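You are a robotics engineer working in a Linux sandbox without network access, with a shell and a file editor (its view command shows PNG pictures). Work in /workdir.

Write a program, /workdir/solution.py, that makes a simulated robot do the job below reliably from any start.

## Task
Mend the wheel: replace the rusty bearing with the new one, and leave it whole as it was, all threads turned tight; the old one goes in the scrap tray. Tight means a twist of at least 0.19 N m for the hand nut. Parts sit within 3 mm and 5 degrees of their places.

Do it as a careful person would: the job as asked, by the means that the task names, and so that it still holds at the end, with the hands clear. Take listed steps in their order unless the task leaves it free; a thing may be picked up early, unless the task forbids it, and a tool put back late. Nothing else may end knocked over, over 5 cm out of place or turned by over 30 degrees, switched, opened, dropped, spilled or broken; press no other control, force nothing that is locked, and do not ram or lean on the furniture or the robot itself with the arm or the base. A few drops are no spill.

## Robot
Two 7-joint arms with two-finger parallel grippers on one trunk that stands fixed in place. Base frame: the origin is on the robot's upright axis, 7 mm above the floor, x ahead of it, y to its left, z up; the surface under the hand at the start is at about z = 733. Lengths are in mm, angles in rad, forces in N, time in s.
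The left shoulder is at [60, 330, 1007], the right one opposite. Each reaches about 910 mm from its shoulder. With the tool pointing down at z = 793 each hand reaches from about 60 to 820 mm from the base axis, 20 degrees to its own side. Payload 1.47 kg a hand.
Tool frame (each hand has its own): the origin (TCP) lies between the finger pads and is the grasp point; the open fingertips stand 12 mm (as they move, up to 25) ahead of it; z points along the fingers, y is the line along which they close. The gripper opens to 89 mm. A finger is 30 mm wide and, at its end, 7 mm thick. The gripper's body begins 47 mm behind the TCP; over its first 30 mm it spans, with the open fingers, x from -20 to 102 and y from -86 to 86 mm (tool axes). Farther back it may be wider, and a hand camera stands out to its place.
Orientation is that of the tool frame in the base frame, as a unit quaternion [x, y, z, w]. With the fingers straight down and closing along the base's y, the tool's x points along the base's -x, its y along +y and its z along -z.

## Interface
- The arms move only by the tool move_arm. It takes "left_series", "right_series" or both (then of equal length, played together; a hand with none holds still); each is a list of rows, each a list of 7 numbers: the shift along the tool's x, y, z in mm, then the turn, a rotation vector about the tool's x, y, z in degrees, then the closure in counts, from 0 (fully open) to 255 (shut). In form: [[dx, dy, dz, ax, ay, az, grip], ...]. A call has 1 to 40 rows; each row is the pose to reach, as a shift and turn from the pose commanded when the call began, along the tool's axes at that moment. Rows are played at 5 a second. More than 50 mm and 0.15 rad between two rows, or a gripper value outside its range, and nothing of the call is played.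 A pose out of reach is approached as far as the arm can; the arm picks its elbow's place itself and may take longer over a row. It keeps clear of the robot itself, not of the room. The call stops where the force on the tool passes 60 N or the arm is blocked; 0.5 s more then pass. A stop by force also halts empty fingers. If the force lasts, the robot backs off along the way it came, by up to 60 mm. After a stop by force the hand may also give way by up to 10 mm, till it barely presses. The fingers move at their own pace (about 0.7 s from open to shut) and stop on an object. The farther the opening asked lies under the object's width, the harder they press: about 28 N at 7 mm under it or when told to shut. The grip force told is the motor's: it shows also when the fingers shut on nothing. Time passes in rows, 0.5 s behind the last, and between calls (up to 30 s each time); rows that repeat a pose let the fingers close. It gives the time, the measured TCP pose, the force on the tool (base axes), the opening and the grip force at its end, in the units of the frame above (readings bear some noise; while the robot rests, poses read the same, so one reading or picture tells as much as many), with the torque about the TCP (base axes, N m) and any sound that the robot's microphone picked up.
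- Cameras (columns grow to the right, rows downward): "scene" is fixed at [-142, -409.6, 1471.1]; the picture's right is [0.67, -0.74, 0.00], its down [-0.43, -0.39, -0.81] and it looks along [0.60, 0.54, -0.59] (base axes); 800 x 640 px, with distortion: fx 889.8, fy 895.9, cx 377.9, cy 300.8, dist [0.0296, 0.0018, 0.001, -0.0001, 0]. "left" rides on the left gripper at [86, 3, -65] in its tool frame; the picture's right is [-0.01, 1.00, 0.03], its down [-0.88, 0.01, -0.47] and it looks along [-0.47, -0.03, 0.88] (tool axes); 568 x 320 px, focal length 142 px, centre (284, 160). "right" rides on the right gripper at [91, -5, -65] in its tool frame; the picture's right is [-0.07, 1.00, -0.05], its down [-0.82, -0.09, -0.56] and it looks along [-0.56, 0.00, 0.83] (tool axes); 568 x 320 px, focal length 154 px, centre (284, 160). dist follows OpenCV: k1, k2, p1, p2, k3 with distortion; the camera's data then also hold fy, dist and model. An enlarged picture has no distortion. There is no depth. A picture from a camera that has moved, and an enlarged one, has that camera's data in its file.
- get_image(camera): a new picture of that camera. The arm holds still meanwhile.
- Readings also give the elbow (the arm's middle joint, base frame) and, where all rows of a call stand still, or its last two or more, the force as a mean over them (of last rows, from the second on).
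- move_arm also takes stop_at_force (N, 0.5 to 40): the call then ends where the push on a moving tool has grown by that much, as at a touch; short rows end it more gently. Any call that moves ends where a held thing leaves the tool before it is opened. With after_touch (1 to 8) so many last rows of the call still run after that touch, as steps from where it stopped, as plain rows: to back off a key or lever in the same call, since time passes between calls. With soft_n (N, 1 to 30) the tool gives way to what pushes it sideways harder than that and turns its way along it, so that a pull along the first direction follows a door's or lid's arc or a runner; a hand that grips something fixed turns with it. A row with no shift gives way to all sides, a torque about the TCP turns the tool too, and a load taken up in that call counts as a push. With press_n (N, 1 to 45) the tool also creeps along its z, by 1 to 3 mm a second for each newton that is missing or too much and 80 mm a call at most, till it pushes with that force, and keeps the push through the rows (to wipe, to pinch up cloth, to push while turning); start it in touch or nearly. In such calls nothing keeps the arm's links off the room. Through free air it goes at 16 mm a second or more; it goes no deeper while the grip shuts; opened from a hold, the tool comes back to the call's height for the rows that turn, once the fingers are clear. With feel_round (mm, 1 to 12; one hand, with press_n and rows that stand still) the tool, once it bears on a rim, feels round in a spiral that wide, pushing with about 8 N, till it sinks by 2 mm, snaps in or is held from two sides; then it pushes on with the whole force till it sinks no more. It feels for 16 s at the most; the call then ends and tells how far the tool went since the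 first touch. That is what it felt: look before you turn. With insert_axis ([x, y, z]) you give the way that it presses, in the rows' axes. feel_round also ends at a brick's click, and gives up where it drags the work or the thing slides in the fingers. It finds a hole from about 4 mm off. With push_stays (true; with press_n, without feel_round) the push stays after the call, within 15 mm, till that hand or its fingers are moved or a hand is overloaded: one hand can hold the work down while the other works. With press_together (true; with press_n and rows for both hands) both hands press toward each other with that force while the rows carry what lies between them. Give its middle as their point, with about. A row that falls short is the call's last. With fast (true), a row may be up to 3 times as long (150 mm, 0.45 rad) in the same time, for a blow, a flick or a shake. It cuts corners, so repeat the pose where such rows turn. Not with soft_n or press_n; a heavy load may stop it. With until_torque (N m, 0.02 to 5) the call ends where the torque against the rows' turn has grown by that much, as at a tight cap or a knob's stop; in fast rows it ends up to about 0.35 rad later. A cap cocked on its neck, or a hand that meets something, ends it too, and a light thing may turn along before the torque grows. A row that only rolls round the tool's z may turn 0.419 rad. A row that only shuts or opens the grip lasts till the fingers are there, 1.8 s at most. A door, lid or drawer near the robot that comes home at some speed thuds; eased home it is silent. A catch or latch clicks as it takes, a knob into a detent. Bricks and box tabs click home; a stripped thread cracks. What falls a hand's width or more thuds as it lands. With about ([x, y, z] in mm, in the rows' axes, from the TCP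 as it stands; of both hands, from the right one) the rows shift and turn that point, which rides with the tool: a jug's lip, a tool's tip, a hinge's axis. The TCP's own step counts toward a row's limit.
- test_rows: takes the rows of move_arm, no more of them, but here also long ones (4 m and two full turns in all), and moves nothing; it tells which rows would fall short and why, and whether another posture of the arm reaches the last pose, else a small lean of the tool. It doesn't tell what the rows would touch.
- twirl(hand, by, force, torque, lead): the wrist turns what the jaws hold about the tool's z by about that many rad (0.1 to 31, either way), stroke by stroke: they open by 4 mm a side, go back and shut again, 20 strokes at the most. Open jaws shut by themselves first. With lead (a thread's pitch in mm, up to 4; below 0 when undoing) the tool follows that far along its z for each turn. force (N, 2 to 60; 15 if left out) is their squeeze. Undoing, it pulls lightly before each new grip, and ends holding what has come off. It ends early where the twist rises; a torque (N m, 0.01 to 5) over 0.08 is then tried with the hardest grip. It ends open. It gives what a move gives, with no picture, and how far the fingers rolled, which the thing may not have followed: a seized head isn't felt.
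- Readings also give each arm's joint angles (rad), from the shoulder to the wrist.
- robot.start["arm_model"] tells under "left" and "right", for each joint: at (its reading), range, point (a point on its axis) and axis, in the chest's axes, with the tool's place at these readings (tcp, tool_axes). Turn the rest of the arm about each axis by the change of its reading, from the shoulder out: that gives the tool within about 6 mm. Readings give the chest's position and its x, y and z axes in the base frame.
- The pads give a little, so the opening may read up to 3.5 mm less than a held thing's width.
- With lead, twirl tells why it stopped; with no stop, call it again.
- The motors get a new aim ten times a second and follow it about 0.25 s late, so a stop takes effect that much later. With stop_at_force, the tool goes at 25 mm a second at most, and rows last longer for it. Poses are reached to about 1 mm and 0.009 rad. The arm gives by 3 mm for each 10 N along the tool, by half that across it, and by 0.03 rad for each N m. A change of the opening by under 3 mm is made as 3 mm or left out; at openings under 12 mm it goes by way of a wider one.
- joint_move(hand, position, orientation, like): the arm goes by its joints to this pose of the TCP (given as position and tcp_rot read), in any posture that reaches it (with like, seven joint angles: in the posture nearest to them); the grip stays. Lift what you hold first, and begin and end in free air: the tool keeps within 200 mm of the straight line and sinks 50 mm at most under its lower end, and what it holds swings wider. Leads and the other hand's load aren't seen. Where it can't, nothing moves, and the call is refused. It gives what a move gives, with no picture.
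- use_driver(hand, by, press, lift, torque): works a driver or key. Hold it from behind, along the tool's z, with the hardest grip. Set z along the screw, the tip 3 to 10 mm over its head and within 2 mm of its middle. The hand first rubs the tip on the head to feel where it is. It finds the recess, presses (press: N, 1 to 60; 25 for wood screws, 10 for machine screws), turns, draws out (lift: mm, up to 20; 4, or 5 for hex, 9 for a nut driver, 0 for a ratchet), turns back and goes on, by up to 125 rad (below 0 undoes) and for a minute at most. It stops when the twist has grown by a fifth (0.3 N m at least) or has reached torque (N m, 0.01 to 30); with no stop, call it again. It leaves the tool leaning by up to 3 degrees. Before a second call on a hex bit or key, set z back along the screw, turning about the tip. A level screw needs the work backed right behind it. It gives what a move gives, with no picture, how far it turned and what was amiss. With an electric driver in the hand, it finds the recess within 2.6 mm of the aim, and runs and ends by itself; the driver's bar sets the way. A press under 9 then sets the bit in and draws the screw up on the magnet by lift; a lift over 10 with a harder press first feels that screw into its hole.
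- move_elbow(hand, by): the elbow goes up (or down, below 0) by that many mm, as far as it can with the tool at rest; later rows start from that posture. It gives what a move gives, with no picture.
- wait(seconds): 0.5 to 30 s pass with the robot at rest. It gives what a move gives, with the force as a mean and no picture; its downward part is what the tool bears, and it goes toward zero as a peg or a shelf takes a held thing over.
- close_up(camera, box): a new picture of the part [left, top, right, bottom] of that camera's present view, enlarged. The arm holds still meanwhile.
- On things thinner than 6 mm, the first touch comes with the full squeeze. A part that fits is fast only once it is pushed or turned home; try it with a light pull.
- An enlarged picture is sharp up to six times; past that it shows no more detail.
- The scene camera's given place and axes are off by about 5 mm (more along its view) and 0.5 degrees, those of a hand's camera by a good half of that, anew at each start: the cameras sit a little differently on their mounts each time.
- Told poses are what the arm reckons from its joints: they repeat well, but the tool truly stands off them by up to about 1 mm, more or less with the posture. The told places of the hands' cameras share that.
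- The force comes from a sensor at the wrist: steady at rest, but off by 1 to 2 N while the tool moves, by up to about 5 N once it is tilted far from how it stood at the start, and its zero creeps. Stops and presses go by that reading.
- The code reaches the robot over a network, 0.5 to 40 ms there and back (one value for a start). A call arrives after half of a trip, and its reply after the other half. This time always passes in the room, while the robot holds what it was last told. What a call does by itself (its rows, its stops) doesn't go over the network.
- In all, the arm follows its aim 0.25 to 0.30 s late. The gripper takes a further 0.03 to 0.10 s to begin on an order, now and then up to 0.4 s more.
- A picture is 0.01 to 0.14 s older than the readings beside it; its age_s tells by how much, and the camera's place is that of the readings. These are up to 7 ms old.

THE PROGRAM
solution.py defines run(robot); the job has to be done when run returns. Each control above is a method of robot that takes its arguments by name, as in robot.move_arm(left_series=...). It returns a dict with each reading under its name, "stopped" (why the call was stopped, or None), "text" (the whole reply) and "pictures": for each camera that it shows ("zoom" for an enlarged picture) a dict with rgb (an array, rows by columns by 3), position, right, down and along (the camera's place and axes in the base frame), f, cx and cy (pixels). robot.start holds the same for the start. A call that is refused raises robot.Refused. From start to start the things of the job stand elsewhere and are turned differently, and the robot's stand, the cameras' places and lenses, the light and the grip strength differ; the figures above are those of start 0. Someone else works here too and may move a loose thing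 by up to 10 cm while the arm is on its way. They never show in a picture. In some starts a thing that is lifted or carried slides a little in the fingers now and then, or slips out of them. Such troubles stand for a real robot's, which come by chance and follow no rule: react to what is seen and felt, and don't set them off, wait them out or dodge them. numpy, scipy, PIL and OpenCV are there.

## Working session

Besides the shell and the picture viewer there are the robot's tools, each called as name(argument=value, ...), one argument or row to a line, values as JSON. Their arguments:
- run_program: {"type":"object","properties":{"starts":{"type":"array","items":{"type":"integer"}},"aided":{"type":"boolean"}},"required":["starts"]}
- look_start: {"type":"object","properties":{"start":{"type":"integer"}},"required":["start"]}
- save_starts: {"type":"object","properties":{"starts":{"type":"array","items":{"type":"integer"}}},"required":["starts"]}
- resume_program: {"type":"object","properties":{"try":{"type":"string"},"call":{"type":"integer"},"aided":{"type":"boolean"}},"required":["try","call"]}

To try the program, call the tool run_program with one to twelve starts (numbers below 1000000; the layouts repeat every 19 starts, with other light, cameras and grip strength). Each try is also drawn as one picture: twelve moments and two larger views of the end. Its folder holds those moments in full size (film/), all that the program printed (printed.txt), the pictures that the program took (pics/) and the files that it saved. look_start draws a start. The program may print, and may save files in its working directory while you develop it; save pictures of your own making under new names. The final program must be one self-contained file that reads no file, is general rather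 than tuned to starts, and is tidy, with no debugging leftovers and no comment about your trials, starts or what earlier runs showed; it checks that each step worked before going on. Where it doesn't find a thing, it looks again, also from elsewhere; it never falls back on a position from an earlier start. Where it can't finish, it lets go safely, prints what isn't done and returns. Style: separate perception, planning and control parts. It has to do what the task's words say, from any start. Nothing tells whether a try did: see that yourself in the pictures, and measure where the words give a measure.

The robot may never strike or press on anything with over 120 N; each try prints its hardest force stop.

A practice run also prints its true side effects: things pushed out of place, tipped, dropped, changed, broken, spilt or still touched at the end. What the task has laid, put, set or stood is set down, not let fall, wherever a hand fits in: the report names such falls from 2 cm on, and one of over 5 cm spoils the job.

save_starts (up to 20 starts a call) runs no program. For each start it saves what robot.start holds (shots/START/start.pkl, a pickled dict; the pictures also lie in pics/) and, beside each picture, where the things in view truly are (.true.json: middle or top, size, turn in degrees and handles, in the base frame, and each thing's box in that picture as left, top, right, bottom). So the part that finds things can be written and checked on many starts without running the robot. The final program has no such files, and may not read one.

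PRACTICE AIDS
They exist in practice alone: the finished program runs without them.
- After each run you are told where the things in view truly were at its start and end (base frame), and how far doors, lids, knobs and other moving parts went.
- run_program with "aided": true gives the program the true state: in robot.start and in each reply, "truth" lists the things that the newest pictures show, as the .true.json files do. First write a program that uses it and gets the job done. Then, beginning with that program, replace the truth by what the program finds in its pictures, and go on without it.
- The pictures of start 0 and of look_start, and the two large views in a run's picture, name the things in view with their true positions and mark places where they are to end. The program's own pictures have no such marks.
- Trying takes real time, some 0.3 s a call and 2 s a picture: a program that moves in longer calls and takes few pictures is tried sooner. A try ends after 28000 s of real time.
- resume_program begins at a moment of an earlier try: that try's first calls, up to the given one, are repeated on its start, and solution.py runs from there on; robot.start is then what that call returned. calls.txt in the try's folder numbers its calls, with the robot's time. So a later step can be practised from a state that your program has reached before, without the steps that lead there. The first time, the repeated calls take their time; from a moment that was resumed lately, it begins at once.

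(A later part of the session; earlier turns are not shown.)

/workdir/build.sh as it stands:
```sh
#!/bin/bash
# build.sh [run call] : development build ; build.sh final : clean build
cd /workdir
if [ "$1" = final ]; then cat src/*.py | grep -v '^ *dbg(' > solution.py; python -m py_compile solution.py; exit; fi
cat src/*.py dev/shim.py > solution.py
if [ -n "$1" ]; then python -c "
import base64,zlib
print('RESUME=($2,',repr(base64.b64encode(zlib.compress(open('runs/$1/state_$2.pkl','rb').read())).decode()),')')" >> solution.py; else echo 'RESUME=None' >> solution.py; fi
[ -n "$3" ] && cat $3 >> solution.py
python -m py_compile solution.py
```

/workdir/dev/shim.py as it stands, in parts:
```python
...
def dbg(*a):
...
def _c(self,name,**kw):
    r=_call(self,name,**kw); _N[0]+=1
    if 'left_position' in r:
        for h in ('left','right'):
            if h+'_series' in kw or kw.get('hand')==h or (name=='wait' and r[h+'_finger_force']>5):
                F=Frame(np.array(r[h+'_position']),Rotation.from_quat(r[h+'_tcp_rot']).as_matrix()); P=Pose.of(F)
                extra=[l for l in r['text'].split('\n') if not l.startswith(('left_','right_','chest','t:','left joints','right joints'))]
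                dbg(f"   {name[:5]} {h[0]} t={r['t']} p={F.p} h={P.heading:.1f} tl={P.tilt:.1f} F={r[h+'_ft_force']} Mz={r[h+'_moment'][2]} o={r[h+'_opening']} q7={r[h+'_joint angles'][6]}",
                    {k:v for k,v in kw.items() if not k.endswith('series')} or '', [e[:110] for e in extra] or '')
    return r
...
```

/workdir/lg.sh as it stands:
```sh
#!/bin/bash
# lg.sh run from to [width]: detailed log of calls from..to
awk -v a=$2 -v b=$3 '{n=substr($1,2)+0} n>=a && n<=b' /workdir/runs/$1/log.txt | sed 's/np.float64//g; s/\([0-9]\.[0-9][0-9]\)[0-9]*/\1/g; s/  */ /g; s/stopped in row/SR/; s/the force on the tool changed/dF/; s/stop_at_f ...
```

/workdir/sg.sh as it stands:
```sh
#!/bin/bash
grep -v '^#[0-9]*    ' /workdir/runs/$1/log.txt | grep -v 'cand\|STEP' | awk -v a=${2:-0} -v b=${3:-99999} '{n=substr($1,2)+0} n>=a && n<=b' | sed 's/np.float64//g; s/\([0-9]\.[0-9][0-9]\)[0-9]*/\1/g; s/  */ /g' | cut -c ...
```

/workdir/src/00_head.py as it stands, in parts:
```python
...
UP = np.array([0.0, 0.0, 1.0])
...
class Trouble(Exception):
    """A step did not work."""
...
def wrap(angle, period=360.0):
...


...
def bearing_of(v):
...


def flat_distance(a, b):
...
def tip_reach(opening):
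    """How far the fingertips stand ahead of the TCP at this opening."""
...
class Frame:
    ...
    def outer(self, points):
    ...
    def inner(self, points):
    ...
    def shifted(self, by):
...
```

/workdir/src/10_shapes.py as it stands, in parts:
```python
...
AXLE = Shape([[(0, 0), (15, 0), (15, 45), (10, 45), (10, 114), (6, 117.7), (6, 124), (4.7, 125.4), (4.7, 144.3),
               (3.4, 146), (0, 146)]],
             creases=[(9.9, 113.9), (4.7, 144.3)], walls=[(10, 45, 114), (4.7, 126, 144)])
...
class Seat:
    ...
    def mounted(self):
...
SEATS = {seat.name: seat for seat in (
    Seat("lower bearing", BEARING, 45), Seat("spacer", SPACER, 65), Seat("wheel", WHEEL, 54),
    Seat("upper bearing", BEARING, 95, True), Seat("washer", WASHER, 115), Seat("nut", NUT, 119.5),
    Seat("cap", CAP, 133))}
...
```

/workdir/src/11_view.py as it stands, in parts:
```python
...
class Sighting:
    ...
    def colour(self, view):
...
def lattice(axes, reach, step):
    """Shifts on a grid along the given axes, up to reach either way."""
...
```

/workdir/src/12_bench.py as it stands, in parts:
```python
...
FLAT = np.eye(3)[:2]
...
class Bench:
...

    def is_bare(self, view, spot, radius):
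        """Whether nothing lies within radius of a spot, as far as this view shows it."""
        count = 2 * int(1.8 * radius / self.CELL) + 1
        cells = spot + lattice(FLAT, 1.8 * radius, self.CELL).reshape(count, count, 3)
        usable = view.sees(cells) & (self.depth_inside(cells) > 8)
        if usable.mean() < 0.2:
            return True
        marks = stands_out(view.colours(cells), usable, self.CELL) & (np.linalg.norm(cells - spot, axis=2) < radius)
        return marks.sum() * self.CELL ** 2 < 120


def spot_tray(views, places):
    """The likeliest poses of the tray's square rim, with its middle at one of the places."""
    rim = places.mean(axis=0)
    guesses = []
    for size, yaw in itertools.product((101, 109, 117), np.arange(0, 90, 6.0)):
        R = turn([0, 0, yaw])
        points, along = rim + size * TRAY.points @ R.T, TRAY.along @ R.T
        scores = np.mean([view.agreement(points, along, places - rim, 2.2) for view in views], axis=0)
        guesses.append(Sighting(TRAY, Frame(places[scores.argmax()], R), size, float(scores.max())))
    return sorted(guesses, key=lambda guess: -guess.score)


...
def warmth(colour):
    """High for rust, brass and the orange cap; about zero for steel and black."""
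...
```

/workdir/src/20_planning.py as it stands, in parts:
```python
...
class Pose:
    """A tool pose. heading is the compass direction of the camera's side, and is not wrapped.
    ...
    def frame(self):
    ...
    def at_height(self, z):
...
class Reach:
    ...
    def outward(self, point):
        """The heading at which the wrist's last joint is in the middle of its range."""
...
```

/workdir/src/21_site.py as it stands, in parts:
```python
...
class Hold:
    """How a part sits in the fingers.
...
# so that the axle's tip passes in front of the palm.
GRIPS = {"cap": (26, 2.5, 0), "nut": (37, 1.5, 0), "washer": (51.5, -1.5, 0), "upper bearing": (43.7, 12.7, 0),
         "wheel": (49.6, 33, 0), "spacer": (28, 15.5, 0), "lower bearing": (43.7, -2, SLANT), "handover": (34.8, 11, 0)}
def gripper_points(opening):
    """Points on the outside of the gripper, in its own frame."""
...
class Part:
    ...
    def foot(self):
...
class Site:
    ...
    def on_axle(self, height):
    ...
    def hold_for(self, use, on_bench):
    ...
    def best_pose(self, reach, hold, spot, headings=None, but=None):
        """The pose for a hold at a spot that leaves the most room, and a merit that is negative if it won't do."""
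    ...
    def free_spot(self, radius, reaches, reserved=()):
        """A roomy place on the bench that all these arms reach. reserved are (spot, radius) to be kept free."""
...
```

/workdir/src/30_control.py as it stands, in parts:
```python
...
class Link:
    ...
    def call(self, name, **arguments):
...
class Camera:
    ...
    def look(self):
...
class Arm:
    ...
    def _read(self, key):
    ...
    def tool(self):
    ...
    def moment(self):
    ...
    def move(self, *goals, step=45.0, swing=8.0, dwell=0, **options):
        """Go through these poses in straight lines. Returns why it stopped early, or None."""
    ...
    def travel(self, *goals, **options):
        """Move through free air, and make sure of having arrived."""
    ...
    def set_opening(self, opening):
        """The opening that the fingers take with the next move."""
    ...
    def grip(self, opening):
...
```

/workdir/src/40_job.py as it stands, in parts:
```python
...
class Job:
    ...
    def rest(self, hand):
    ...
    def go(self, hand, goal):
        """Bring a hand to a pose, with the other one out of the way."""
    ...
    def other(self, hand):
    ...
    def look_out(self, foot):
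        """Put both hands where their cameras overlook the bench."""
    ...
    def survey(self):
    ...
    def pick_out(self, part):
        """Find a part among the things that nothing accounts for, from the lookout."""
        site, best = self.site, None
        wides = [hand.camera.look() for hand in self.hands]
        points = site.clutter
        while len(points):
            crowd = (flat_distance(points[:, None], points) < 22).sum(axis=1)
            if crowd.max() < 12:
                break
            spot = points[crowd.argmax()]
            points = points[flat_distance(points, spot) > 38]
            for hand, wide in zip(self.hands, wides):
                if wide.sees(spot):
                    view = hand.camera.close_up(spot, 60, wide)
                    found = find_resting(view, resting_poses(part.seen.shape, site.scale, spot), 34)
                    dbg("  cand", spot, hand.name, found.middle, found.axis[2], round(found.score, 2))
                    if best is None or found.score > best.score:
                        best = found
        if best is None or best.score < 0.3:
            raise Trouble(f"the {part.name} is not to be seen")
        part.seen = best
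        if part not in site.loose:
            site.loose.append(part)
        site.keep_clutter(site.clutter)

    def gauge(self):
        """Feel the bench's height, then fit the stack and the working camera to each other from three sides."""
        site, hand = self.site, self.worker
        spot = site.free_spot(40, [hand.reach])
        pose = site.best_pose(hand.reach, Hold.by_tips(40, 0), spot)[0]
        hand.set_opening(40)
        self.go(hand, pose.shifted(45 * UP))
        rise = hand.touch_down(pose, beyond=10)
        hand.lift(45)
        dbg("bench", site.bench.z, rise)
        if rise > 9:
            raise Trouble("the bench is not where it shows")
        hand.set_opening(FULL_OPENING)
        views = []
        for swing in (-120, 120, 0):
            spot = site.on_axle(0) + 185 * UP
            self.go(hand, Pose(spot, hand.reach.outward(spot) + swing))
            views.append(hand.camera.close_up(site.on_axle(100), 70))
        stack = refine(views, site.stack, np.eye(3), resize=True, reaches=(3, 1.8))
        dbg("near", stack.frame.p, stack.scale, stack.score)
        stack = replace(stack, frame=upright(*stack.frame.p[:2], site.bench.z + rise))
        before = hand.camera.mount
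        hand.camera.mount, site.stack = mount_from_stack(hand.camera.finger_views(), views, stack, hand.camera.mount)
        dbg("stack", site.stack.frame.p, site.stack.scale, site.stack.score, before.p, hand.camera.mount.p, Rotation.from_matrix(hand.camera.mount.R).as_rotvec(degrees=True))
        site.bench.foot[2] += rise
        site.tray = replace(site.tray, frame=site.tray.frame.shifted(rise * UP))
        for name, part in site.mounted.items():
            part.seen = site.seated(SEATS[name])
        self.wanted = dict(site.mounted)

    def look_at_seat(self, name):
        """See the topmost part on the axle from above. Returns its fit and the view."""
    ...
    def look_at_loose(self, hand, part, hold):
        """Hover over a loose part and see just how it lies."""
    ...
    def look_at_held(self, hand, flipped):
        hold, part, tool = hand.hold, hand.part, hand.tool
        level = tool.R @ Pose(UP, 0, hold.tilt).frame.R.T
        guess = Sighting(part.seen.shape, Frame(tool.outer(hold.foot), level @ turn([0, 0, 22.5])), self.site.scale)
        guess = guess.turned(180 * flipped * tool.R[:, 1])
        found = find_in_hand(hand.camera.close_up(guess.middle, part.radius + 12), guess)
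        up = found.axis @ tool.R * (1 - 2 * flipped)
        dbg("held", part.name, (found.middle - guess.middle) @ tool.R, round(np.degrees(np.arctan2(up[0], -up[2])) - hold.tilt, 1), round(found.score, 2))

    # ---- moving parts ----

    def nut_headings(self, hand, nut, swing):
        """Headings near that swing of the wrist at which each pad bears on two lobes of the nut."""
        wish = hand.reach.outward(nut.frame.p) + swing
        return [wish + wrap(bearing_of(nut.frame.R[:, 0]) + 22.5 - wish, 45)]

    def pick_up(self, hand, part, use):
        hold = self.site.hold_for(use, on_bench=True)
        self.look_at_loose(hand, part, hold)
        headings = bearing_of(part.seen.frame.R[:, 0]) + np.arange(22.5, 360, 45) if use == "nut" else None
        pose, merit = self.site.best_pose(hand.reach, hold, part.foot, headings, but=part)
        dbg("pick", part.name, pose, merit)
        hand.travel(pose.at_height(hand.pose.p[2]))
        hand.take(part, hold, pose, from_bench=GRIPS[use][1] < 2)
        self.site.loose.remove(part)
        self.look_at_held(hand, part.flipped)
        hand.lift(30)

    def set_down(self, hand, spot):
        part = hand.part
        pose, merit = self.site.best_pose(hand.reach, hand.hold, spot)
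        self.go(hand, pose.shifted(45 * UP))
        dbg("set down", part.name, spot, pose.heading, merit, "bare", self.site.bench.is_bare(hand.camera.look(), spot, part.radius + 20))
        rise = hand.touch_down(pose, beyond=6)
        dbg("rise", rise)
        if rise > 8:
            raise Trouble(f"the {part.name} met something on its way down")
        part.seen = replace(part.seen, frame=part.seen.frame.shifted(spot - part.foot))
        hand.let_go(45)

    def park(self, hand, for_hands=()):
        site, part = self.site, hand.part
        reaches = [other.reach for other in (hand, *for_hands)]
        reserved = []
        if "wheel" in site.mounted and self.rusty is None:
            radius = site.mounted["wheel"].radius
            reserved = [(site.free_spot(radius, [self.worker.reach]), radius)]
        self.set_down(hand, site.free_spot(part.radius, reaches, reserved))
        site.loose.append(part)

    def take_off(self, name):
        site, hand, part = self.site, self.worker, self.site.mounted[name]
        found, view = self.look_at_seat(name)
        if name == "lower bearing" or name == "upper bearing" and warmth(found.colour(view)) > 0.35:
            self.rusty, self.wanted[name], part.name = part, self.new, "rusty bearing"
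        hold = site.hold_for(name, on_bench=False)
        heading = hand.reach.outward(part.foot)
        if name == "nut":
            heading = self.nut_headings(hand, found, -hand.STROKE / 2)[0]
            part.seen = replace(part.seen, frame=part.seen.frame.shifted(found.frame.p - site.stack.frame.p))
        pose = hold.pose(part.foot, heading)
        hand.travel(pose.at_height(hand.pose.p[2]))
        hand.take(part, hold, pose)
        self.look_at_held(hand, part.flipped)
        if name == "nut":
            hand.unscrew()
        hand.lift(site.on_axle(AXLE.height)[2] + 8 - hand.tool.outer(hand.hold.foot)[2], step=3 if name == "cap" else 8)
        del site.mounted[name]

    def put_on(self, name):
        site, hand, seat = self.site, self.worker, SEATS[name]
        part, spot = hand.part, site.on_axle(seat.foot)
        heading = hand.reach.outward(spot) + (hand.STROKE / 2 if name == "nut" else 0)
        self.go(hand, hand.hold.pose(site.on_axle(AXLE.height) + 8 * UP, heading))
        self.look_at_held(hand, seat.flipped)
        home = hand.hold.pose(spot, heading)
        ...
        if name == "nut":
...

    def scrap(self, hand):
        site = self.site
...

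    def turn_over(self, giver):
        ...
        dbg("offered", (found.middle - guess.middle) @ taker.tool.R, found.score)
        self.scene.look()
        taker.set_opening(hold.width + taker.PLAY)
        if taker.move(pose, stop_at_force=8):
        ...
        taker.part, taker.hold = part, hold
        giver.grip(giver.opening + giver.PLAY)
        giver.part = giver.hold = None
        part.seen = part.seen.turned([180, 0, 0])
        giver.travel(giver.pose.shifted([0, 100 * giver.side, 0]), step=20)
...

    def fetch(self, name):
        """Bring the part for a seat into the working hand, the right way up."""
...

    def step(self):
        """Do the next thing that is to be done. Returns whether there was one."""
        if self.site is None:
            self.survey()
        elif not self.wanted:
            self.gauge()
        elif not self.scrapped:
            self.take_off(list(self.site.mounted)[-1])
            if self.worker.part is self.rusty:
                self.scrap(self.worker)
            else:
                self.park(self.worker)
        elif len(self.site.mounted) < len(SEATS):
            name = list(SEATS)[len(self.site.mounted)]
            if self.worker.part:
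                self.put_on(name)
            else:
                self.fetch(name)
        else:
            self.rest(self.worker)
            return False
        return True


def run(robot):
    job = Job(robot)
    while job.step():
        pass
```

```bash
cd /workdir && ./sg.sh 011_start5 ; ./lg.sh 011_start5 192 232
```

```text
#16 far [565.91 67.46 738.24] 0.99 0.67
#16 tray [410.91 2.46 768.24] 101 0.75 [(84, (285.0)), (174, (265.0)), (-96, (285.0)), (4, (127.5))]
#40 bench 738.23 2.06
#50 near [563.95 67.44 741.25] 0.98 0.88
#53 stack [563.94 67.44 740.3 ] 0.98 0.89 [-1.38 -1.37 -4.32] [-1. -1.45 -4.79] [ 0.07 -0.09 0.11]
#56 seat cap 0.18 0.95 warmth 1.25
#62 held cap [ 0.17 -0.18 0.02] 0.5 0.67
#65 set down cap [605.91 187.46 740.3 ] 65.34 16.76 bare False
#66 rise 0.06
#71 seat nut -0.59 0.83 warmth 0.05
#77 held nut [ 0. -0.13 -0.96] 0.1 0.65
#148 set down nut [545.91 227.46 740.3 ] 48.06 17.07 bare False
#149 rise -1.07
#154 seat washer -0.27 0.92 warmth 0.02
#160 held washer [-3.97 -0.36 2.22] -1.7 0.56
#163 set down washer [465.91 247.46 740.3 ] -41.51 17.53 bare False
#164 rise 0.96
#169 seat upper bearing 0.35 0.95 warmth 0.46
#175 held rusty bearing [ 0.08 -0.24 0.1 ] 0.2 0.73
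#178 tray [411.66 -4.85 770.3 ] 97.84 0.81
#180 set down rusty bearing [411.66 -4.85 744.3 ] -43.60 10.23 bare False
#181 rise -0.20
#187 loose new bearing [ 412.89 -165.74 750.18] [-1. 0.19 1.98] 0.99 0.87 warmth -0.03
#187 pick new bearing Pose(p=array([ 412.89, -165.74, 775.62]), heading=(24.92), tilt=0, roll=0.0) 18.0
#193 held new bearing [ 0.24 -0.26 -0.03] -0.3 0.85
#200 offered [ 0.5 0.22 -0.51] 0.87
#211 held new bearing [ 0.41 -0.02 0.1 ] -0.1 0.8
#212 put on upper bearing 0.36
#217 seat upper bearing 0.56 0.92 warmth -0.26
#220 loose washer [465.61 247.21 742.28] [-0.29 -0.25 0. ] 0.99 0.94 warmth 0.02
#220 pick washer Pose(p=array([465.61, 247.21, 763.25]), heading=(-41.56), tilt=0, roll=0.0) 17.53
#227 held washer [-1.25 -0.21 1.17] 0.8 0.78
#231 held washer [-0.76 -0.33 0.23] 0.3 0.72
#232 real 253.52 cpu 18.38
#193 held new bearing [ 0.24 -0.26 -0.03] -0.3 0.85
#194 move_ r t=238.3 p=[ 412.1 -165.5 805.7] h=24.9 tl=0.1 F=[0.0,-0.1,-1.0] Mz=0.0 o=33.3 q7=0.02 
#195 move_ r t=241.1 p=[ 399.8 -59.8 1000.9] h=90.2 tl=0.2 F=[0.0,0.1,-0.7] Mz=0.0 o=33.3 q7=-0.96 
#196 move_ r t=244.3 p=[ 400.3 -25.4 1000.3] h=90.0 tl=89.8 F=[0.4,-0.5,-1.2] Mz=0.13 o=33.3 q7=-1.75 
#197 move_ l t=248.8 p=[ 384.9 201.8 1008.8] h=-80.9 tl=71.6 F=[-1.0,0.7,1.1] Mz=0.08 o=88.8 q7=-1.86 
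#198 move_ l t=250.8 p=[ 401.5 56.1 1000.1] h=-89.7 tl=90.5 F=[-0.3,0.6,1.3] Mz=0.02 o=88.8 q7=-2.19 
#200 offered [ 0.5 0.22 -0.51] 0.87
#202 move_ l t=252.7 p=[ 399.9 26.1 1000.6] h=-89.6 tl=90.5 F=[-0.4,0.5,1.2] Mz=0.01 o=57.0 q7=-2.18 {'saf': 8} 
#203 move_ l t=254.4 p=[ 399.7 26.3 1000.4] h=-90.4 tl=89.5 F=[-1.3,1.0,1.0] Mz=0.03 o=42.2 q7=-2.17 
#204 move_ r t=255.4 p=[ 400.1 -25.2 1000.2] h=89.9 tl=89.9 F=[0.4,-0.5,0.0] Mz=0.14 o=46.6 q7=-1.75 
#205 move_ r t=257.1 p=[ 399.8 -124.4 1000.3] h=89.9 tl=89.9 F=[0.6,-0.4,0.0] Mz=0.15 o=46.6 q7=-1.75 
#206 move_ r t=261.7 p=[ 316.5 -420.9 1041.4] h=-19.2 tl=14.9 F=[0.1,-0.2,0.4] Mz=0.04 o=46.6 q7=-0.39 
#207 move_ r t=263.1 p=[ 300. -480.3 1049.9] h=-32.0 tl=0.3 F=[0.3,0.3,0.2] Mz=0.01 o=46.6 q7=-0.26 
#208 move_ l t=267.1 p=[ 400. 26.3 1000.3] h=-41.6 tl=-0.1 F=[0.1,-0.2,0.5] Mz=0.01 o=42.2 q7=0.01 
#208 STEP t= 267.1
#209 move_ l t=269.5 p=[564.7 67. 928.7] h=-27.5 tl=0.3 F=[0.2,0.1,0.6] Mz=0.01 o=42.2 q7=-0.08 
#211 held new bearing [ 0.41 -0.02 0.1 ] -0.1 0.8
#212 move_ l t=273.0 p=[563.9 67.6 870.7] h=-27.5 tl=0.2 F=[-0.1,0.2,0.7] Mz=0.01 o=42.2 q7=-0.09 {'saf': 6} ['SR 2 (left hand): dF by as much as was asked; the commanded
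#212 put on upper bearing 0.36
#213 move_ l t=273.9 p=[563.8 67.4 871.6] h=-27.5 tl=0.2 F=[0.0,0.3,0.7] Mz=0.01 o=56.2 q7=-0.09 
#214 move_ l t=275.3 p=[564.1 67.5 925.4] h=-27.5 tl=0.1 F=[-0.1,0.4,0.6] Mz=0.0 o=56.2 q7=-0.08 
#215 move_ l t=276.6 p=[564.2 67.4 925.8] h=-27.5 tl=0.1 F=[0.0,0.3,0.6] Mz=0.01 o=88.4 q7=-0.08 
#217 seat upper bearing 0.56 0.92 warmth -0.26
#217 STEP t= 276.6
#218 move_ l t=279.1 p=[465.3 248. 805.7] h=-41.5 tl=-0.6 F=[0.3,0.1,0.3] Mz=0.01 o=88.4 q7=-0.57 
#220 loose washer [465.61 247.21 742.28] [-0.29 -0.25 0. ] 0.99 0.94 warmth 0.02
#220 pick washer Pose(p=array([465.61,247.21,763.25]),heading=(-41.56),tilt=0,roll=0.0) 17.53
#221 move_ l t=280.0 p=[465.6 246.8 804.8] h=-41.5 tl=-0.2 F=[0.0,0.0,0.6] Mz=0.0 o=88.4 q7=-0.56 
#222 move_ l t=281.0 p=[465.7 246.9 773.6] h=-41.6 tl=0.0 F=[0.1,0.2,0.8] Mz=0.0 o=64.4 q7=-0.63 
#223 move_ l t=282.4 p=[465.4 247.6 760. ] h=-41.6 tl=0.0 F=[-0.1,-0.1,1.6] Mz=0.02 o=64.4 q7=-0.67 {'saf': 3.0} ['SR 1 (left hand): dF by as much as was asked; the comma
#224 move_ l t=283.2 p=[465.5 246.8 763.5] h=-41.6 tl=0.1 F=[-0.1,0.4,0.4] Mz=0.0 o=64.4 q7=-0.67 
#225 move_ l t=284.7 p=[465.7 246.7 763.6] h=-41.6 tl=0.1 F=[-0.1,0.2,0.6] Mz=0.0 o=50.7 q7=-0.67 
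#227 held washer [-1.25 -0.21 1.17] 0.8 0.78
#228 move_ l t=286.1 p=[465.5 246.9 793.7] h=-41.6 tl=0.3 F=[0.2,-0.1,0.3] Mz=0.01 o=50.7 q7=-0.60 
#228 STEP t= 286.1
#229 move_ l t=289.3 p=[564.8 66.7 914.9] h=-27.7 tl=0.1 F=[0.0,0.2,0.3] Mz=0.01 o=50.7 q7=-0.09 
#231 held washer [-0.76 -0.33 0.23] 0.3 0.72
#232 move_ l t=291.7 p=[565. 66.7 877.3] h=-27.7 tl=0.4 F=[-0.4,0.2,6.0] Mz=0.0 o=50.7 q7=-0.10 {'saf': 6} 
#232 real 253.52 cpu 18.38
```

```bash
cd /workdir && cat > solution.py <<'EOF'
def run(robot):
    out=[]
    for i in range(45):
        r=robot.move_arm(left_series=[[0,0,0,0,0,1.5,255]])
        out.append(f"{r['left_joint angles'][6]*57.3:.1f}:{r['left_moment'][2]}:{r['left_opening']}"+(' H' if 'heard' in r['text'] else ''))
    print(' '.join(out))
EOF
```

```text
(no output)
```

resume_program(
  try="011_start0",
  call=410,
)

```text
start 0: the program ran to its end; ended at 543 s after 45 calls; force stops 1, the hardest at 60 N; side effects: hub nut is still touched; picture: runs/012_start0/film.png
truly, at the start (base frame, mm): bearing middle [311.0, -7.0, 743.0], turned 160.0 degrees; tyred wheel middle [492.0, 56.0, 812.0], turned -91.0 degrees; bearing middle [492.0, 56.0, 836.0], turned -91.0 degrees; thrust washer middle [492.0, 56.0, 848.0], turned -91.0 degrees; hand nut middle [492.0, 56.0, 857.0], turned -91.0 degrees; axle cap middle [492.0, 56.0, 874.0], turned -91.0 degrees; scrap tray top [447.0, -78.0, 737.0], turned -22.0 degrees; wood block middle [397.0, 133.0, 741.0], turned -122.0 degrees; scrap tray middle [447.0, -78.0, 749.0], turned -22.0 degrees
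truly, at the end (base frame, mm): bearing middle [492.0, 56.0, 787.0], turned -179.0 degrees; tyred wheel middle [492.0, 56.0, 812.0], turned -92.0 degrees; bearing middle [492.0, 56.0, 837.0], turned -77.0 degrees; thrust washer middle [494.0, 58.0, 849.0], turned -94.0 degrees; hand nut middle [492.0, 56.0, 857.0], turned 139.0 degrees; axle cap middle [363.0, 57.0, 743.0], turned 149.0 degrees; rusty bearing middle [446.0, -76.0, 747.0], turned -85.0 degrees; scrap tray top [447.0, -78.0, 737.0], turned -22.0 degrees; wood block middle [397.0, 133.0, 741.0], turned -122.0 degrees; scrap tray middle [447.0, -78.0, 749.0], turned -22.0 degrees; leaflet middle [713.0, -3.0, 868.0], turned -100.0 degrees
78.6:0.17:36.3 77.0:0.2:36.3 75.8:0.19:36.3 74.4:0.23:36.3 73.0:0.22:36.3 71.4:0.21:36.3 70.1:0.26:36.3 68.7:0.26:36.3 67.4:0.23:36.3 66.0:0.3:36.3 65.2:0.72:36.3 64.1:0.79:36.9 62.6:0.79:37.2 60.7:0.77:37.5 59.5:0.67:37.5 58.0:0.66:38.1 56.5:0.62:38.4 55.1:0.58:38.4 53.3:0.57:38.7 52.1:0.53:38.7 50.8:0.49:39.3 49.3:0.49:39.3 47.9:0.46:39.3 46.5:0.41:39.3 45.1:0.4:39.3 43.5:0.36:39.3 42.2:0.32:39.3 40.6:0.3:39.3 39.4:0.28:39.3 38.2:0.25:39.3 36.4:0.22:38.7 34.9:0.19:38.7 33.5:0.16:38.4 31.9:0.11:38.4 30.6:0.09:38.1 29.3:0.07:37.5 27.9:-0.01:37.5 26.2:-0.03:37.2 25.0:-0.03:36.9 24.2:0.34:36.3 23.4:0.61:36.3 22.3:0.77:36.9 20.8:0.79:37.2 19.1:0.71:37.5 17.5:0.67:38.1
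```

```bash
cd /workdir && python - <<'EOF'
p='src/12_bench.py'; s=open(p).read()
a=s.index("    def is_bare("); b=s.index("def spot_tray(")
s=s[:a].rstrip()+"\n\n\n"+s[b:]
open(p,'w').write(s)
p='src/21_site.py'; s=open(p).read()
s=s.replace('"nut": (37, 1.5, 0)','"nut": (37, 3.5, 0)').replace('"cap": (26, 2.5, 0)','"cap": (26, 3.5, 0)').replace('"washer": (51.5, -1.5, 0)','"washer": (51.5, -1, 0)')
open(p,'w').write(s)
p='dev/shim.py'; s=open(p).read()
s=s.replace("'t:','left joints'","'t:','stops so far','left joints'").replace("q7={r[h+'_joint angles'][6]}","q={np.round(r[h+'_joint angles'][4:],1)}").replace("[e[:110] for e in extra]","[e.replace('the force on the tool changed by as much as was asked','dF').split('; the commanded')[0][:150] for e in extra]")
open(p,'w').write(s)
EOF
cat > src/31_hand.py <<'EOF'
class Hand(Arm):
    """An arm's dealings with a part: taking, setting down, pressing home and screwing."""
    PLAY = 14.0
    GIVE = 0.3
    PITCH = 1.75
    STROKE = 270.0
    TIGHT = 0.42

    def __init__(self, link, name):
        super().__init__(link, name)
        self.part = self.hold = None

    @property
    def shell(self):
        """Outer points of the gripper and of what it holds, in the tool's frame."""
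        points = [gripper_points(self.opening), [(0, 0, tip_reach(self.opening))]]
        if self.part:
            disc = lattice(FLAT, 1, 0.5)
            disc /= np.maximum(np.linalg.norm(disc, axis=1, keepdims=True), 1)
            points.append(self.hold.foot + self.part.radius * disc @ Pose(UP, 0, self.hold.tilt).frame.R)
        return np.vstack(points)

    @property
    def middle_heading(self):
        """The heading at which the wrist, pointing down, could turn equally far both ways."""
        return self.pose.heading - np.degrees(self._read("joint angles")[6])

    @property
    def has_hold(self):
        return abs(self.opening - self.hold.width) < 4

    def touch_down(self, pose, force=3.0, doubt=4.0):
        """Go down, slowly once within doubt of a pose, till the hand bears. Returns how far over the pose that is."""
        near = pose.shifted(doubt * UP)
        touched = self.pose.p[2] > near.p[2] + 1 and self.move(near, stop_at_force=force)
        if not (touched or self.move(pose.shifted(-(doubt + force) * UP), step=1.6, stop_at_force=force)):
            raise Trouble("there is nothing to bear on")
        self.check_hold()
        return float(self.tool.p[2] - pose.p[2])

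    def press(self, force):
        """Lean on what the hand bears on with about that force, and ease off again."""
        self.move(self.pose.at_height(self.tool.p[2] - self.GIVE * force), step=2.0, dwell=1)
        self.move(self.pose.at_height(self.tool.p[2]))

    def close_on(self, width):
        self.grip(0)
        if abs(self.opening - width) > 3.6:
            raise Trouble(f"the fingers shut to {self.opening:.0f} mm, not {width:.0f}")

    def check_hold(self):
        if self.part and not self.has_hold:
            raise Trouble(f"the {self.part.name} has left the fingers")

    def take(self, part, hold, pose, from_bench=False):
        """Put the fingers round a part and shut them. from_bench has them feel for the bench first."""
        self.set_opening(hold.width + self.PLAY)
        above = part.foot[2] + part.height + 6 - pose.frame.outer(gripper_points(hold.width))[:, 2].min()
        self.travel(pose.at_height(self.pose.p[2]), pose.shifted(above * UP), step=20)
        if from_bench:
            sweep = (tip_reach(hold.width) - tip_reach(hold.width + self.PLAY)) * np.cos(np.radians(hold.tilt))
            rise = self.touch_down(pose.shifted(-(sweep + 0.4) * UP))
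            if rise > 2.5:
                raise Trouble(f"a finger met something beside the {part.name}")
            self.move(pose.shifted(rise * UP))
        elif self.move(pose, stop_at_force=5):
            raise Trouble(f"a finger met something beside the {part.name}")
        self.close_on(hold.width)
        self.part, self.hold = part, Hold(self.tool.inner(part.foot) * [1, 0, 1], hold.tilt, self.opening)

    def lift(self, by, step=10.0):
        self.travel(self.pose.shifted(by * UP), step=step)
        self.check_hold()

    def let_go(self):
        self.grip(self.opening + self.PLAY)
        self.part = self.hold = None

    def _along_thread(self, pose, angle):
        return replace(pose, heading=pose.heading + angle).shifted(self.PITCH * angle / 360 * UP)

    def _regrip(self, heading):
        """Let go of the nut, swing the fingers round it to this heading and take it again."""
        self.grip(self.hold.width + self.PLAY)
        self.travel(replace(self.pose, heading=heading), swing=23)
        self.close_on(self.hold.width)

    def _is_on_thread(self):
        """A light pull on the held nut tells whether its thread has hold."""
        pose, height = self.pose, self.tool.p[2]
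        self.move(pose.at_height(height + 3), dwell=1)
        risen = self.tool.p[2] - height
        self.move(pose)
        dbg("risen", risen)
        return risen < 1.3

    def unscrew(self):
        """Turn the held nut off its thread, stroke by stroke."""
        heading = self.pose.heading
        for _ in range(14):
            self.travel(self._along_thread(self.pose, self.STROKE), swing=23)
            if not self._is_on_thread():
                return
            self._regrip(heading)
        raise Trouble("the nut does not come off")

    def screw_on(self, home):
        """Turn the held nut, which bears on its thread, down to the pose home and tighten it."""
        heading, caught = self.pose.heading, False
        for stroke in range(14):
            start = replace(home, heading=heading).at_height(self.tool.p[2] - 1.0)
            end = self._along_thread(start, -self.STROKE)
            if self.move(start, end, swing=23 if end.p[2] > home.p[2] - 0.2 else 7, until_torque=0.13):
                self.check_hold()
                if self.tool.p[2] > home.p[2] + 2.5:
                    raise Trouble("the nut binds short of its seat")
                if self._tighten(heading - self.STROKE - 20):
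                    return
                heading += wrap(self.pose.heading - heading, 45)
            elif not caught:
                caught = self._is_on_thread()
                if not caught and stroke >= 2:
                    raise Trouble("the nut does not find its thread")
            self._regrip(heading)
        raise Trouble("the nut does not come tight")

    def _tighten(self, last_heading):
        """Turn on in small steps. Returns whether the twist came up to the mark."""
        for _ in range(50):
            if self.pose.heading < last_heading:
                break
            self.move(self._along_thread(self.pose, -1.2))
            if self.moment[2] > self.TIGHT:
                dbg("tight", self.moment[2])
                return True
        return False


EOF
python - <<'EOF'
p='/workdir/src/40_job.py'; s=open(p).read()
a=s.index("    # ---- moving parts ----")
s=s[:a]+'''    # ---- moving parts ----

    def pick_up(self, hand, part, use):
        hold = self.site.hold_for(use, on_bench=True)
        self.look_at_loose(hand, part, hold)
        headings = bearing_of(part.seen.frame.R[:, 0]) + np.arange(22.5, 360, 45) if use == "nut" else None
        pose, merit = self.site.best_pose(hand.reach, hold, part.foot, headings, but=part)
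        dbg("pick", part.name, pose.heading, merit)
        hand.take(part, hold, pose, from_bench=GRIPS[use][1] < 2)
        self.site.loose.remove(part)
        self.look_at_held(hand, part.flipped)
        hand.lift(30)

    def set_down(self, hand, spot):
        part = hand.part
        pose, merit = self.site.best_pose(hand.reach, hand.hold, spot)
        self.go(hand, pose.shifted(36 * UP))
        rise = hand.touch_down(pose)
        dbg("set down", part.name, spot, pose.heading, merit, "rise", rise)
        if rise > 8:
            raise Trouble(f"the {part.name} met something on its way down")
        part.seen = replace(part.seen, frame=part.seen.frame.shifted(spot - part.foot))
        hand.let_go()
        hand.lift(45, step=15)

    def park(self, hand, for_hands=()):
        site, part = self.site, hand.part
        reaches = [other.reach for other in (hand, *for_hands)]
        reserved = []
        if "wheel" in site.mounted and self.rusty is None:
            radius = site.mounted["wheel"].radius
            reserved = [(site.free_spot(radius, [self.worker.reach]), radius)]
        self.set_down(hand, site.free_spot(part.radius, reaches, reserved))
        site.loose.append(part)

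    def take_from_seat(self, name, found, swing=0.0):
        """Grip the topmost part on the axle; the nut by its flats, with the wrist swung that far round."""
        site, hand, part = self.site, self.worker, self.site.mounted[name]
        seated = site.seated(SEATS[name])
        part.seen = replace(seated, frame=seated.frame.shifted(found.frame.p - site.stack.frame.p))
        heading = hand.reach.outward(part.foot)
        if name == "nut":
            heading = hand.middle_heading + swing
            heading += wrap(bearing_of(found.frame.R[:, 0]) + 22.5 - heading, 45)
        hold = site.hold_for(name, on_bench=False)
        hand.take(part, hold, hold.pose(part.foot, heading))

    def take_off(self, name):
        site, hand, part = self.site, self.worker, self.site.mounted[name]
        found, view = self.look_at_seat(name)
        if name == "lower bearing" or name == "upper bearing" and warmth(found.colour(view)) > 0.12:
            self.rusty, self.wanted[name], part.name = part, self.new, "rusty bearing"
        self.take_from_seat(name, found, -hand.STROKE / 2)
        if name == "nut":
            hand.unscrew()
        hand.lift(site.on_axle(AXLE.height)[2] + 8 - hand.tool.outer(hand.hold.foot)[2], step=3 if name == "cap" else 8)
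        del site.mounted[name]

    def put_on(self, name):
        site, hand, seat = self.site, self.worker, SEATS[name]
        part, spot = hand.part, site.on_axle(seat.foot)
        over = site.on_axle(AXLE.height) + 8 * UP
        self.go(hand, hand.hold.pose(over, hand.reach.outward(spot)))
        if name == "nut":
            hand.travel(hand.hold.pose(over, hand.middle_heading + hand.STROKE / 2))
        self.look_at_held(hand, seat.flipped)
        home = hand.hold.pose(spot, hand.pose.heading)
        site.mounted[name], part.seen = part, site.seated(seat)
        rise = hand.touch_down(home, force=5, doubt=13 if name == "nut" else 4)
        dbg("put on", name, rise, hand.force)
        if name == "nut":
            hand.screw_on(home)
        else:
            hand.press(25 if name == "cap" else 12)
            rise = hand.tool.p[2] - home.p[2]
            dbg("pressed", rise, hand.force)
            if rise > 2:
                raise Trouble(f"the {part.name} does not go home")
        hand.let_go()
        hand.lift(site.bench.z + 185 - hand.pose.p[2], step=15)
        self.look_at_seat(name)

'''+s[s.index("    def scrap(self, hand):"):s.index("    def step(self):")]+'''    def step(self):
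        """Do the next thing that is to be done. Returns whether there was one."""
        if self.site is None:
            self.survey()
        elif not self.wanted:
            self.gauge()
        elif not self.scrapped:
            if not self.worker.part:
                self.take_off(list(self.site.mounted)[-1])
            elif self.worker.part is self.rusty:
                self.scrap(self.worker)
            else:
                self.park(self.worker)
        elif len(self.site.mounted) < len(SEATS):
            name = list(SEATS)[len(self.site.mounted)]
            if self.worker.part:
                self.put_on(name)
            else:
                self.fetch(name)
        else:
            self.rest(self.worker)
            return False
        return True


def run(robot):
    job = Job(robot)
    try:
        while job.step():
            pass
    except Trouble as trouble:
        print("Trouble:", str(trouble)[:200])
        dbg("TROUBLE", trouble)
        job.link.call("wait", seconds=2)
        for hand in job.hands:
            hand.camera.look()
        job.look_out(job.site.bench.foot)
        for hand in job.hands:
            hand.camera.look()
'''
s=s.replace("rise = hand.touch_down(pose, beyond=10)","rise = hand.touch_down(pose, doubt=8)")
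s=s.replace('''        giver.grip(giver.opening + giver.PLAY)
        giver.part = giver.hold = None
''','''        giver.let_go()
''').replace("        self.scene.look()\n        taker","        taker")
s=s.replace('''        while len(points):
            crowd = (flat_distance(points[:, None], points) < 22).sum(axis=1)
            if crowd.max() < 12:
''','''        while len(points) and not (best and best.score > 0.7):
            crowd = (flat_distance(points[:, None], points) < 22).sum(axis=1)
            if crowd.max() < 12:
''')
open(p,'w').write(s)
EOF
./build.sh
```

```text
(no output)
```

run_program(
  starts=[1,2,3,4,6,8,9,13],
)

```text
start 1: the program ran to its end; ended at 274 s after 185 calls; force stops 0; side effects: none; picture: runs/013_start1/film.png
truly, at the start (base frame, mm): tyred wheel middle [505.0, 116.0, 810.0], turned -96.0 degrees; bearing middle [361.0, -77.0, 742.0], turned 98.0 degrees; thrust washer middle [505.0, 116.0, 846.0], turned -96.0 degrees; hand nut middle [505.0, 116.0, 855.0], turned -96.0 degrees; axle cap middle [505.0, 116.0, 871.0], turned -96.0 degrees; rusty bearing middle [505.0, 116.0, 834.0], turned -96.0 degrees; scrap tray top [464.0, -34.0, 736.0], turned 1.0 degrees; scrap tray middle [464.0, -34.0, 748.0], turned 1.0 degrees; wood block middle [385.0, 271.0, 739.0], turned -148.0 degrees; leaflet middle [747.0, 55.0, 882.0], turned -90.0 degrees
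truly, at the end (base frame, mm): 
Trouble: the new bearing does not go home

start 2: the program ran to its end; ended at 257 s after 178 calls; force stops 0; side effects: none; picture: runs/013_start2/film.png
truly, at the start (base frame, mm): tyred wheel middle [613.0, 7.0, 816.0], turned -134.0 degrees; bearing middle [438.0, 132.0, 751.0], turned 46.0 degrees; thrust washer middle [613.0, 7.0, 851.0], turned -134.0 degrees; hand nut middle [613.0, 7.0, 860.0], turned 11.0 degrees; axle cap middle [613.0, 7.0, 876.0], turned -134.0 degrees; rusty bearing middle [613.0, 7.0, 840.0], turned -134.0 degrees; scrap tray top [542.0, -107.0, 745.0], turned 19.0 degrees; scrap tray middle [542.0, -107.0, 755.0], turned 19.0 degrees; leaflet middle [769.0, -207.0, 880.0], turned -130.0 degrees
truly, at the end (base frame, mm): 
Trouble: the new bearing does not go home

start 3: the program ran to its end; ended at 282 s after 196 calls; force stops 0; side effects: none; picture: runs/013_start3/film.png
truly, at the start (base frame, mm): bearing middle [390.0, -25.0, 742.0], turned 157.0 degrees; tyred wheel middle [613.0, 33.0, 809.0], turned -133.0 degrees; bearing middle [613.0, 33.0, 833.0], turned -133.0 degrees; thrust washer middle [613.0, 33.0, 844.0], turned -133.0 degrees; hand nut middle [613.0, 33.0, 854.0], turned 49.0 degrees; axle cap middle [613.0, 33.0, 870.0], turned -133.0 degrees; scrap tray top [516.0, 100.0, 736.0], turned -51.0 degrees; scrap tray middle [516.0, 100.0, 748.0], turned -51.0 degrees
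truly, at the end (base frame, mm): bearing middle [390.0, -25.0, 742.0], turned 157.0 degrees; brass spacer middle [433.0, -86.0, 746.0], turned -153.0 degrees; tyred wheel middle [543.0, -146.0, 757.0], turned -149.0 degrees; bearing middle [654.0, 264.0, 742.0], turned -111.0 degrees; thrust washer middle [574.0, 234.0, 734.0], turned -96.0 degrees; hand nut middle [724.0, 153.0, 738.0], turned -117.0 degrees; axle cap middle [484.0, -36.0, 742.0], turned 145.0 degrees; rusty bearing middle [555.0, 50.0, 749.0], turned -141.0 degrees; scrap tray top [510.0, 107.0, 736.0], turned -49.0 degrees; scrap tray middle [510.0, 107.0, 748.0], turned -49.0 degrees; wood block middle [642.0, 154.0, 739.0], turned -169.0 degrees; leaflet middle [785.0, -116.0, 868.0], turned -117.0 degrees
truly, parts that move: door turns from 0 (shut) to 100 (open) degrees: 0 at the start, 0 to 0 on the way, 0 at the end
Trouble: the rusty bearing met something on its way down

start 4: the program ran to its end; ended at 259 s after 182 calls; force stops 1, the hardest at 136 N; side effects: hub block was pushed out of place; hub worn was dropped, not set down; picture: runs/013_start4/film.png
truly, at the start (base frame, mm): bearing middle [658.0, -30.0, 756.0], turned 81.0 degrees; tyred wheel middle [542.0, 52.0, 825.0], turned -92.0 degrees; bearing middle [542.0, 52.0, 849.0], turned -92.0 degrees; thrust washer middle [542.0, 52.0, 861.0], turned -92.0 degrees; hand nut middle [542.0, 52.0, 870.0], turned -92.0 degrees; axle cap middle [542.0, 52.0, 887.0], turned -92.0 degrees; scrap tray top [408.0, 23.0, 750.0], turned 142.0 degrees; wood block middle [445.0, 209.0, 754.0], turned -132.0 degrees; scrap tray middle [408.0, 23.0, 761.0], turned 142.0 degrees
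truly, at the end (base frame, mm): bearing middle [658.0, -30.0, 756.0], turned 81.0 degrees; brass spacer middle [392.0, 154.0, 760.0], turned -90.0 degrees; tyred wheel middle [631.0, 225.0, 771.0], turned -62.0 degrees; bearing middle [571.0, -136.0, 756.0], turned -105.0 degrees; thrust washer middle [452.0, -126.0, 748.0], turned -112.0 degrees; hand nut middle [522.0, -75.0, 752.0], turned 176.0 degrees; axle cap middle [592.0, -67.0, 756.0], turned -109.0 degrees; rusty bearing middle [441.0, 238.0, 756.0], turned -114.0 degrees; scrap tray top [400.0, 14.0, 750.0], turned 140.0 degrees; wood block middle [464.0, 290.0, 754.0], turned -86.0 degrees; scrap tray middle [400.0, 14.0, 761.0], turned 140.0 degrees; touch-up caddy middle [494.0, 545.0, 769.0], turned -120.0 degrees
Trouble: the left arm did not get there: stopped in row 13 (left hand): the force on the tool passed its limit at 136 N (the readings are from after the stop); the commanded pose is now the measured one

start 6: the program ran to its end; ended at 72 s after 53 calls; force stops 0; side effects: none; picture: runs/013_start6/film.png
truly, at the start (base frame, mm): bearing middle [512.0, 58.0, 752.0], turned 39.0 degrees; tyred wheel middle [690.0, 72.0, 820.0], turned -89.0 degrees; bearing middle [690.0, 72.0, 844.0], turned -89.0 degrees; thrust washer middle [690.0, 72.0, 856.0], turned -89.0 degrees; hand nut middle [690.0, 72.0, 865.0], turned 47.0 degrees; axle cap middle [690.0, 72.0, 881.0], turned -89.0 degrees; scrap tray top [720.0, -71.0, 746.0], turned -26.0 degrees
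truly, at the end (base frame, mm): bearing middle [512.0, 58.0, 752.0], turned 39.0 degrees; tyred wheel middle [690.0, 72.0, 820.0], turned -89.0 degrees; bearing middle [690.0, 72.0, 844.0], turned -89.0 degrees; thrust washer middle [690.0, 72.0, 856.0], turned -89.0 degrees; hand nut middle [690.0, 72.0, 865.0], turned 47.0 degrees; axle cap middle [532.0, 178.0, 755.0], turned 35.0 degrees; scrap tray top [720.0, -71.0, 746.0], turned -26.0 degrees; wood block middle [612.0, 163.0, 750.0], turned -144.0 degrees; scrap tray middle [720.0, -71.0, 758.0], turned -26.0 degrees; touch-up caddy middle [646.0, 559.0, 766.0], turned -95.0 degrees
Trouble: the left arm did not get there: stopped in row 18 (left hand): the held thing left the tool; the commanded pose is now the measured one

start 8: the program ran to its end; ended at 565 s after 466 calls; force stops 0; side effects: none; picture: runs/013_start8/film.png
truly, at the start (base frame, mm): tyred wheel middle [501.0, 9.0, 813.0], turned -86.0 degrees; bearing middle [298.0, -112.0, 746.0], turned -54.0 degrees; thrust washer middle [501.0, 9.0, 848.0], turned -86.0 degrees; hand nut middle [501.0, 9.0, 857.0], turned -86.0 degrees; axle cap middle [501.0, 9.0, 873.0], turned -86.0 degrees; scrap tray top [496.0, -147.0, 740.0], turned -37.0 degrees; wood block middle [428.0, 100.0, 744.0], turned -105.0 degrees; scrap tray middle [496.0, -147.0, 751.0], turned -37.0 degrees
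truly, at the end (base frame, mm): tyred wheel middle [501.0, 9.0, 813.0], turned -88.0 degrees; bearing middle [501.0, 9.0, 837.0], turned 149.0 degrees; thrust washer middle [500.0, 8.0, 848.0], turned 114.0 degrees; hand nut middle [501.0, 9.0, 857.0], turned 163.0 degrees; axle cap middle [501.0, 9.0, 874.0], turned -86.0 degrees; rusty bearing middle [498.0, -148.0, 750.0], turned -88.0 degrees; scrap tray top [496.0, -147.0, 740.0], turned -37.0 degrees; touch-up caddy middle [389.0, 473.0, 760.0], turned -87.0 degrees

start 9: the program ran to its end; ended at 310 s after 213 calls; force stops 0; side effects: none; picture: runs/013_start9/film.png
truly, at the start (base frame, mm): bearing middle [438.0, -41.0, 752.0], turned 160.0 degrees; tyred wheel middle [525.0, 94.0, 821.0], turned -87.0 degrees; bearing middle [525.0, 94.0, 846.0], turned -87.0 degrees; thrust washer middle [525.0, 94.0, 858.0], turned -87.0 degrees; hand nut middle [525.0, 94.0, 867.0], turned -87.0 degrees; axle cap middle [525.0, 94.0, 884.0], turned -87.0 degrees; scrap tray top [559.0, -20.0, 746.0], turned -177.0 degrees; wood block middle [367.0, 216.0, 750.0], turned -132.0 degrees; leaflet middle [728.0, 105.0, 886.0], turned -88.0 degrees; scrap tray middle [559.0, -20.0, 757.0], turned -177.0 degrees
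truly, at the end (base frame, mm): 
Trouble: the new bearing is not where it was

start 13: the program ran to its end; ended at 198 s after 143 calls; force stops 0; side effects: none; picture: runs/013_start13/film.png
truly, at the start (base frame, mm): 
truly, at the end (base frame, mm): 
Trouble: the right arm did not get there: stopped in row 6 (right hand): the held thing left the tool; the commanded pose is now the measured one
```

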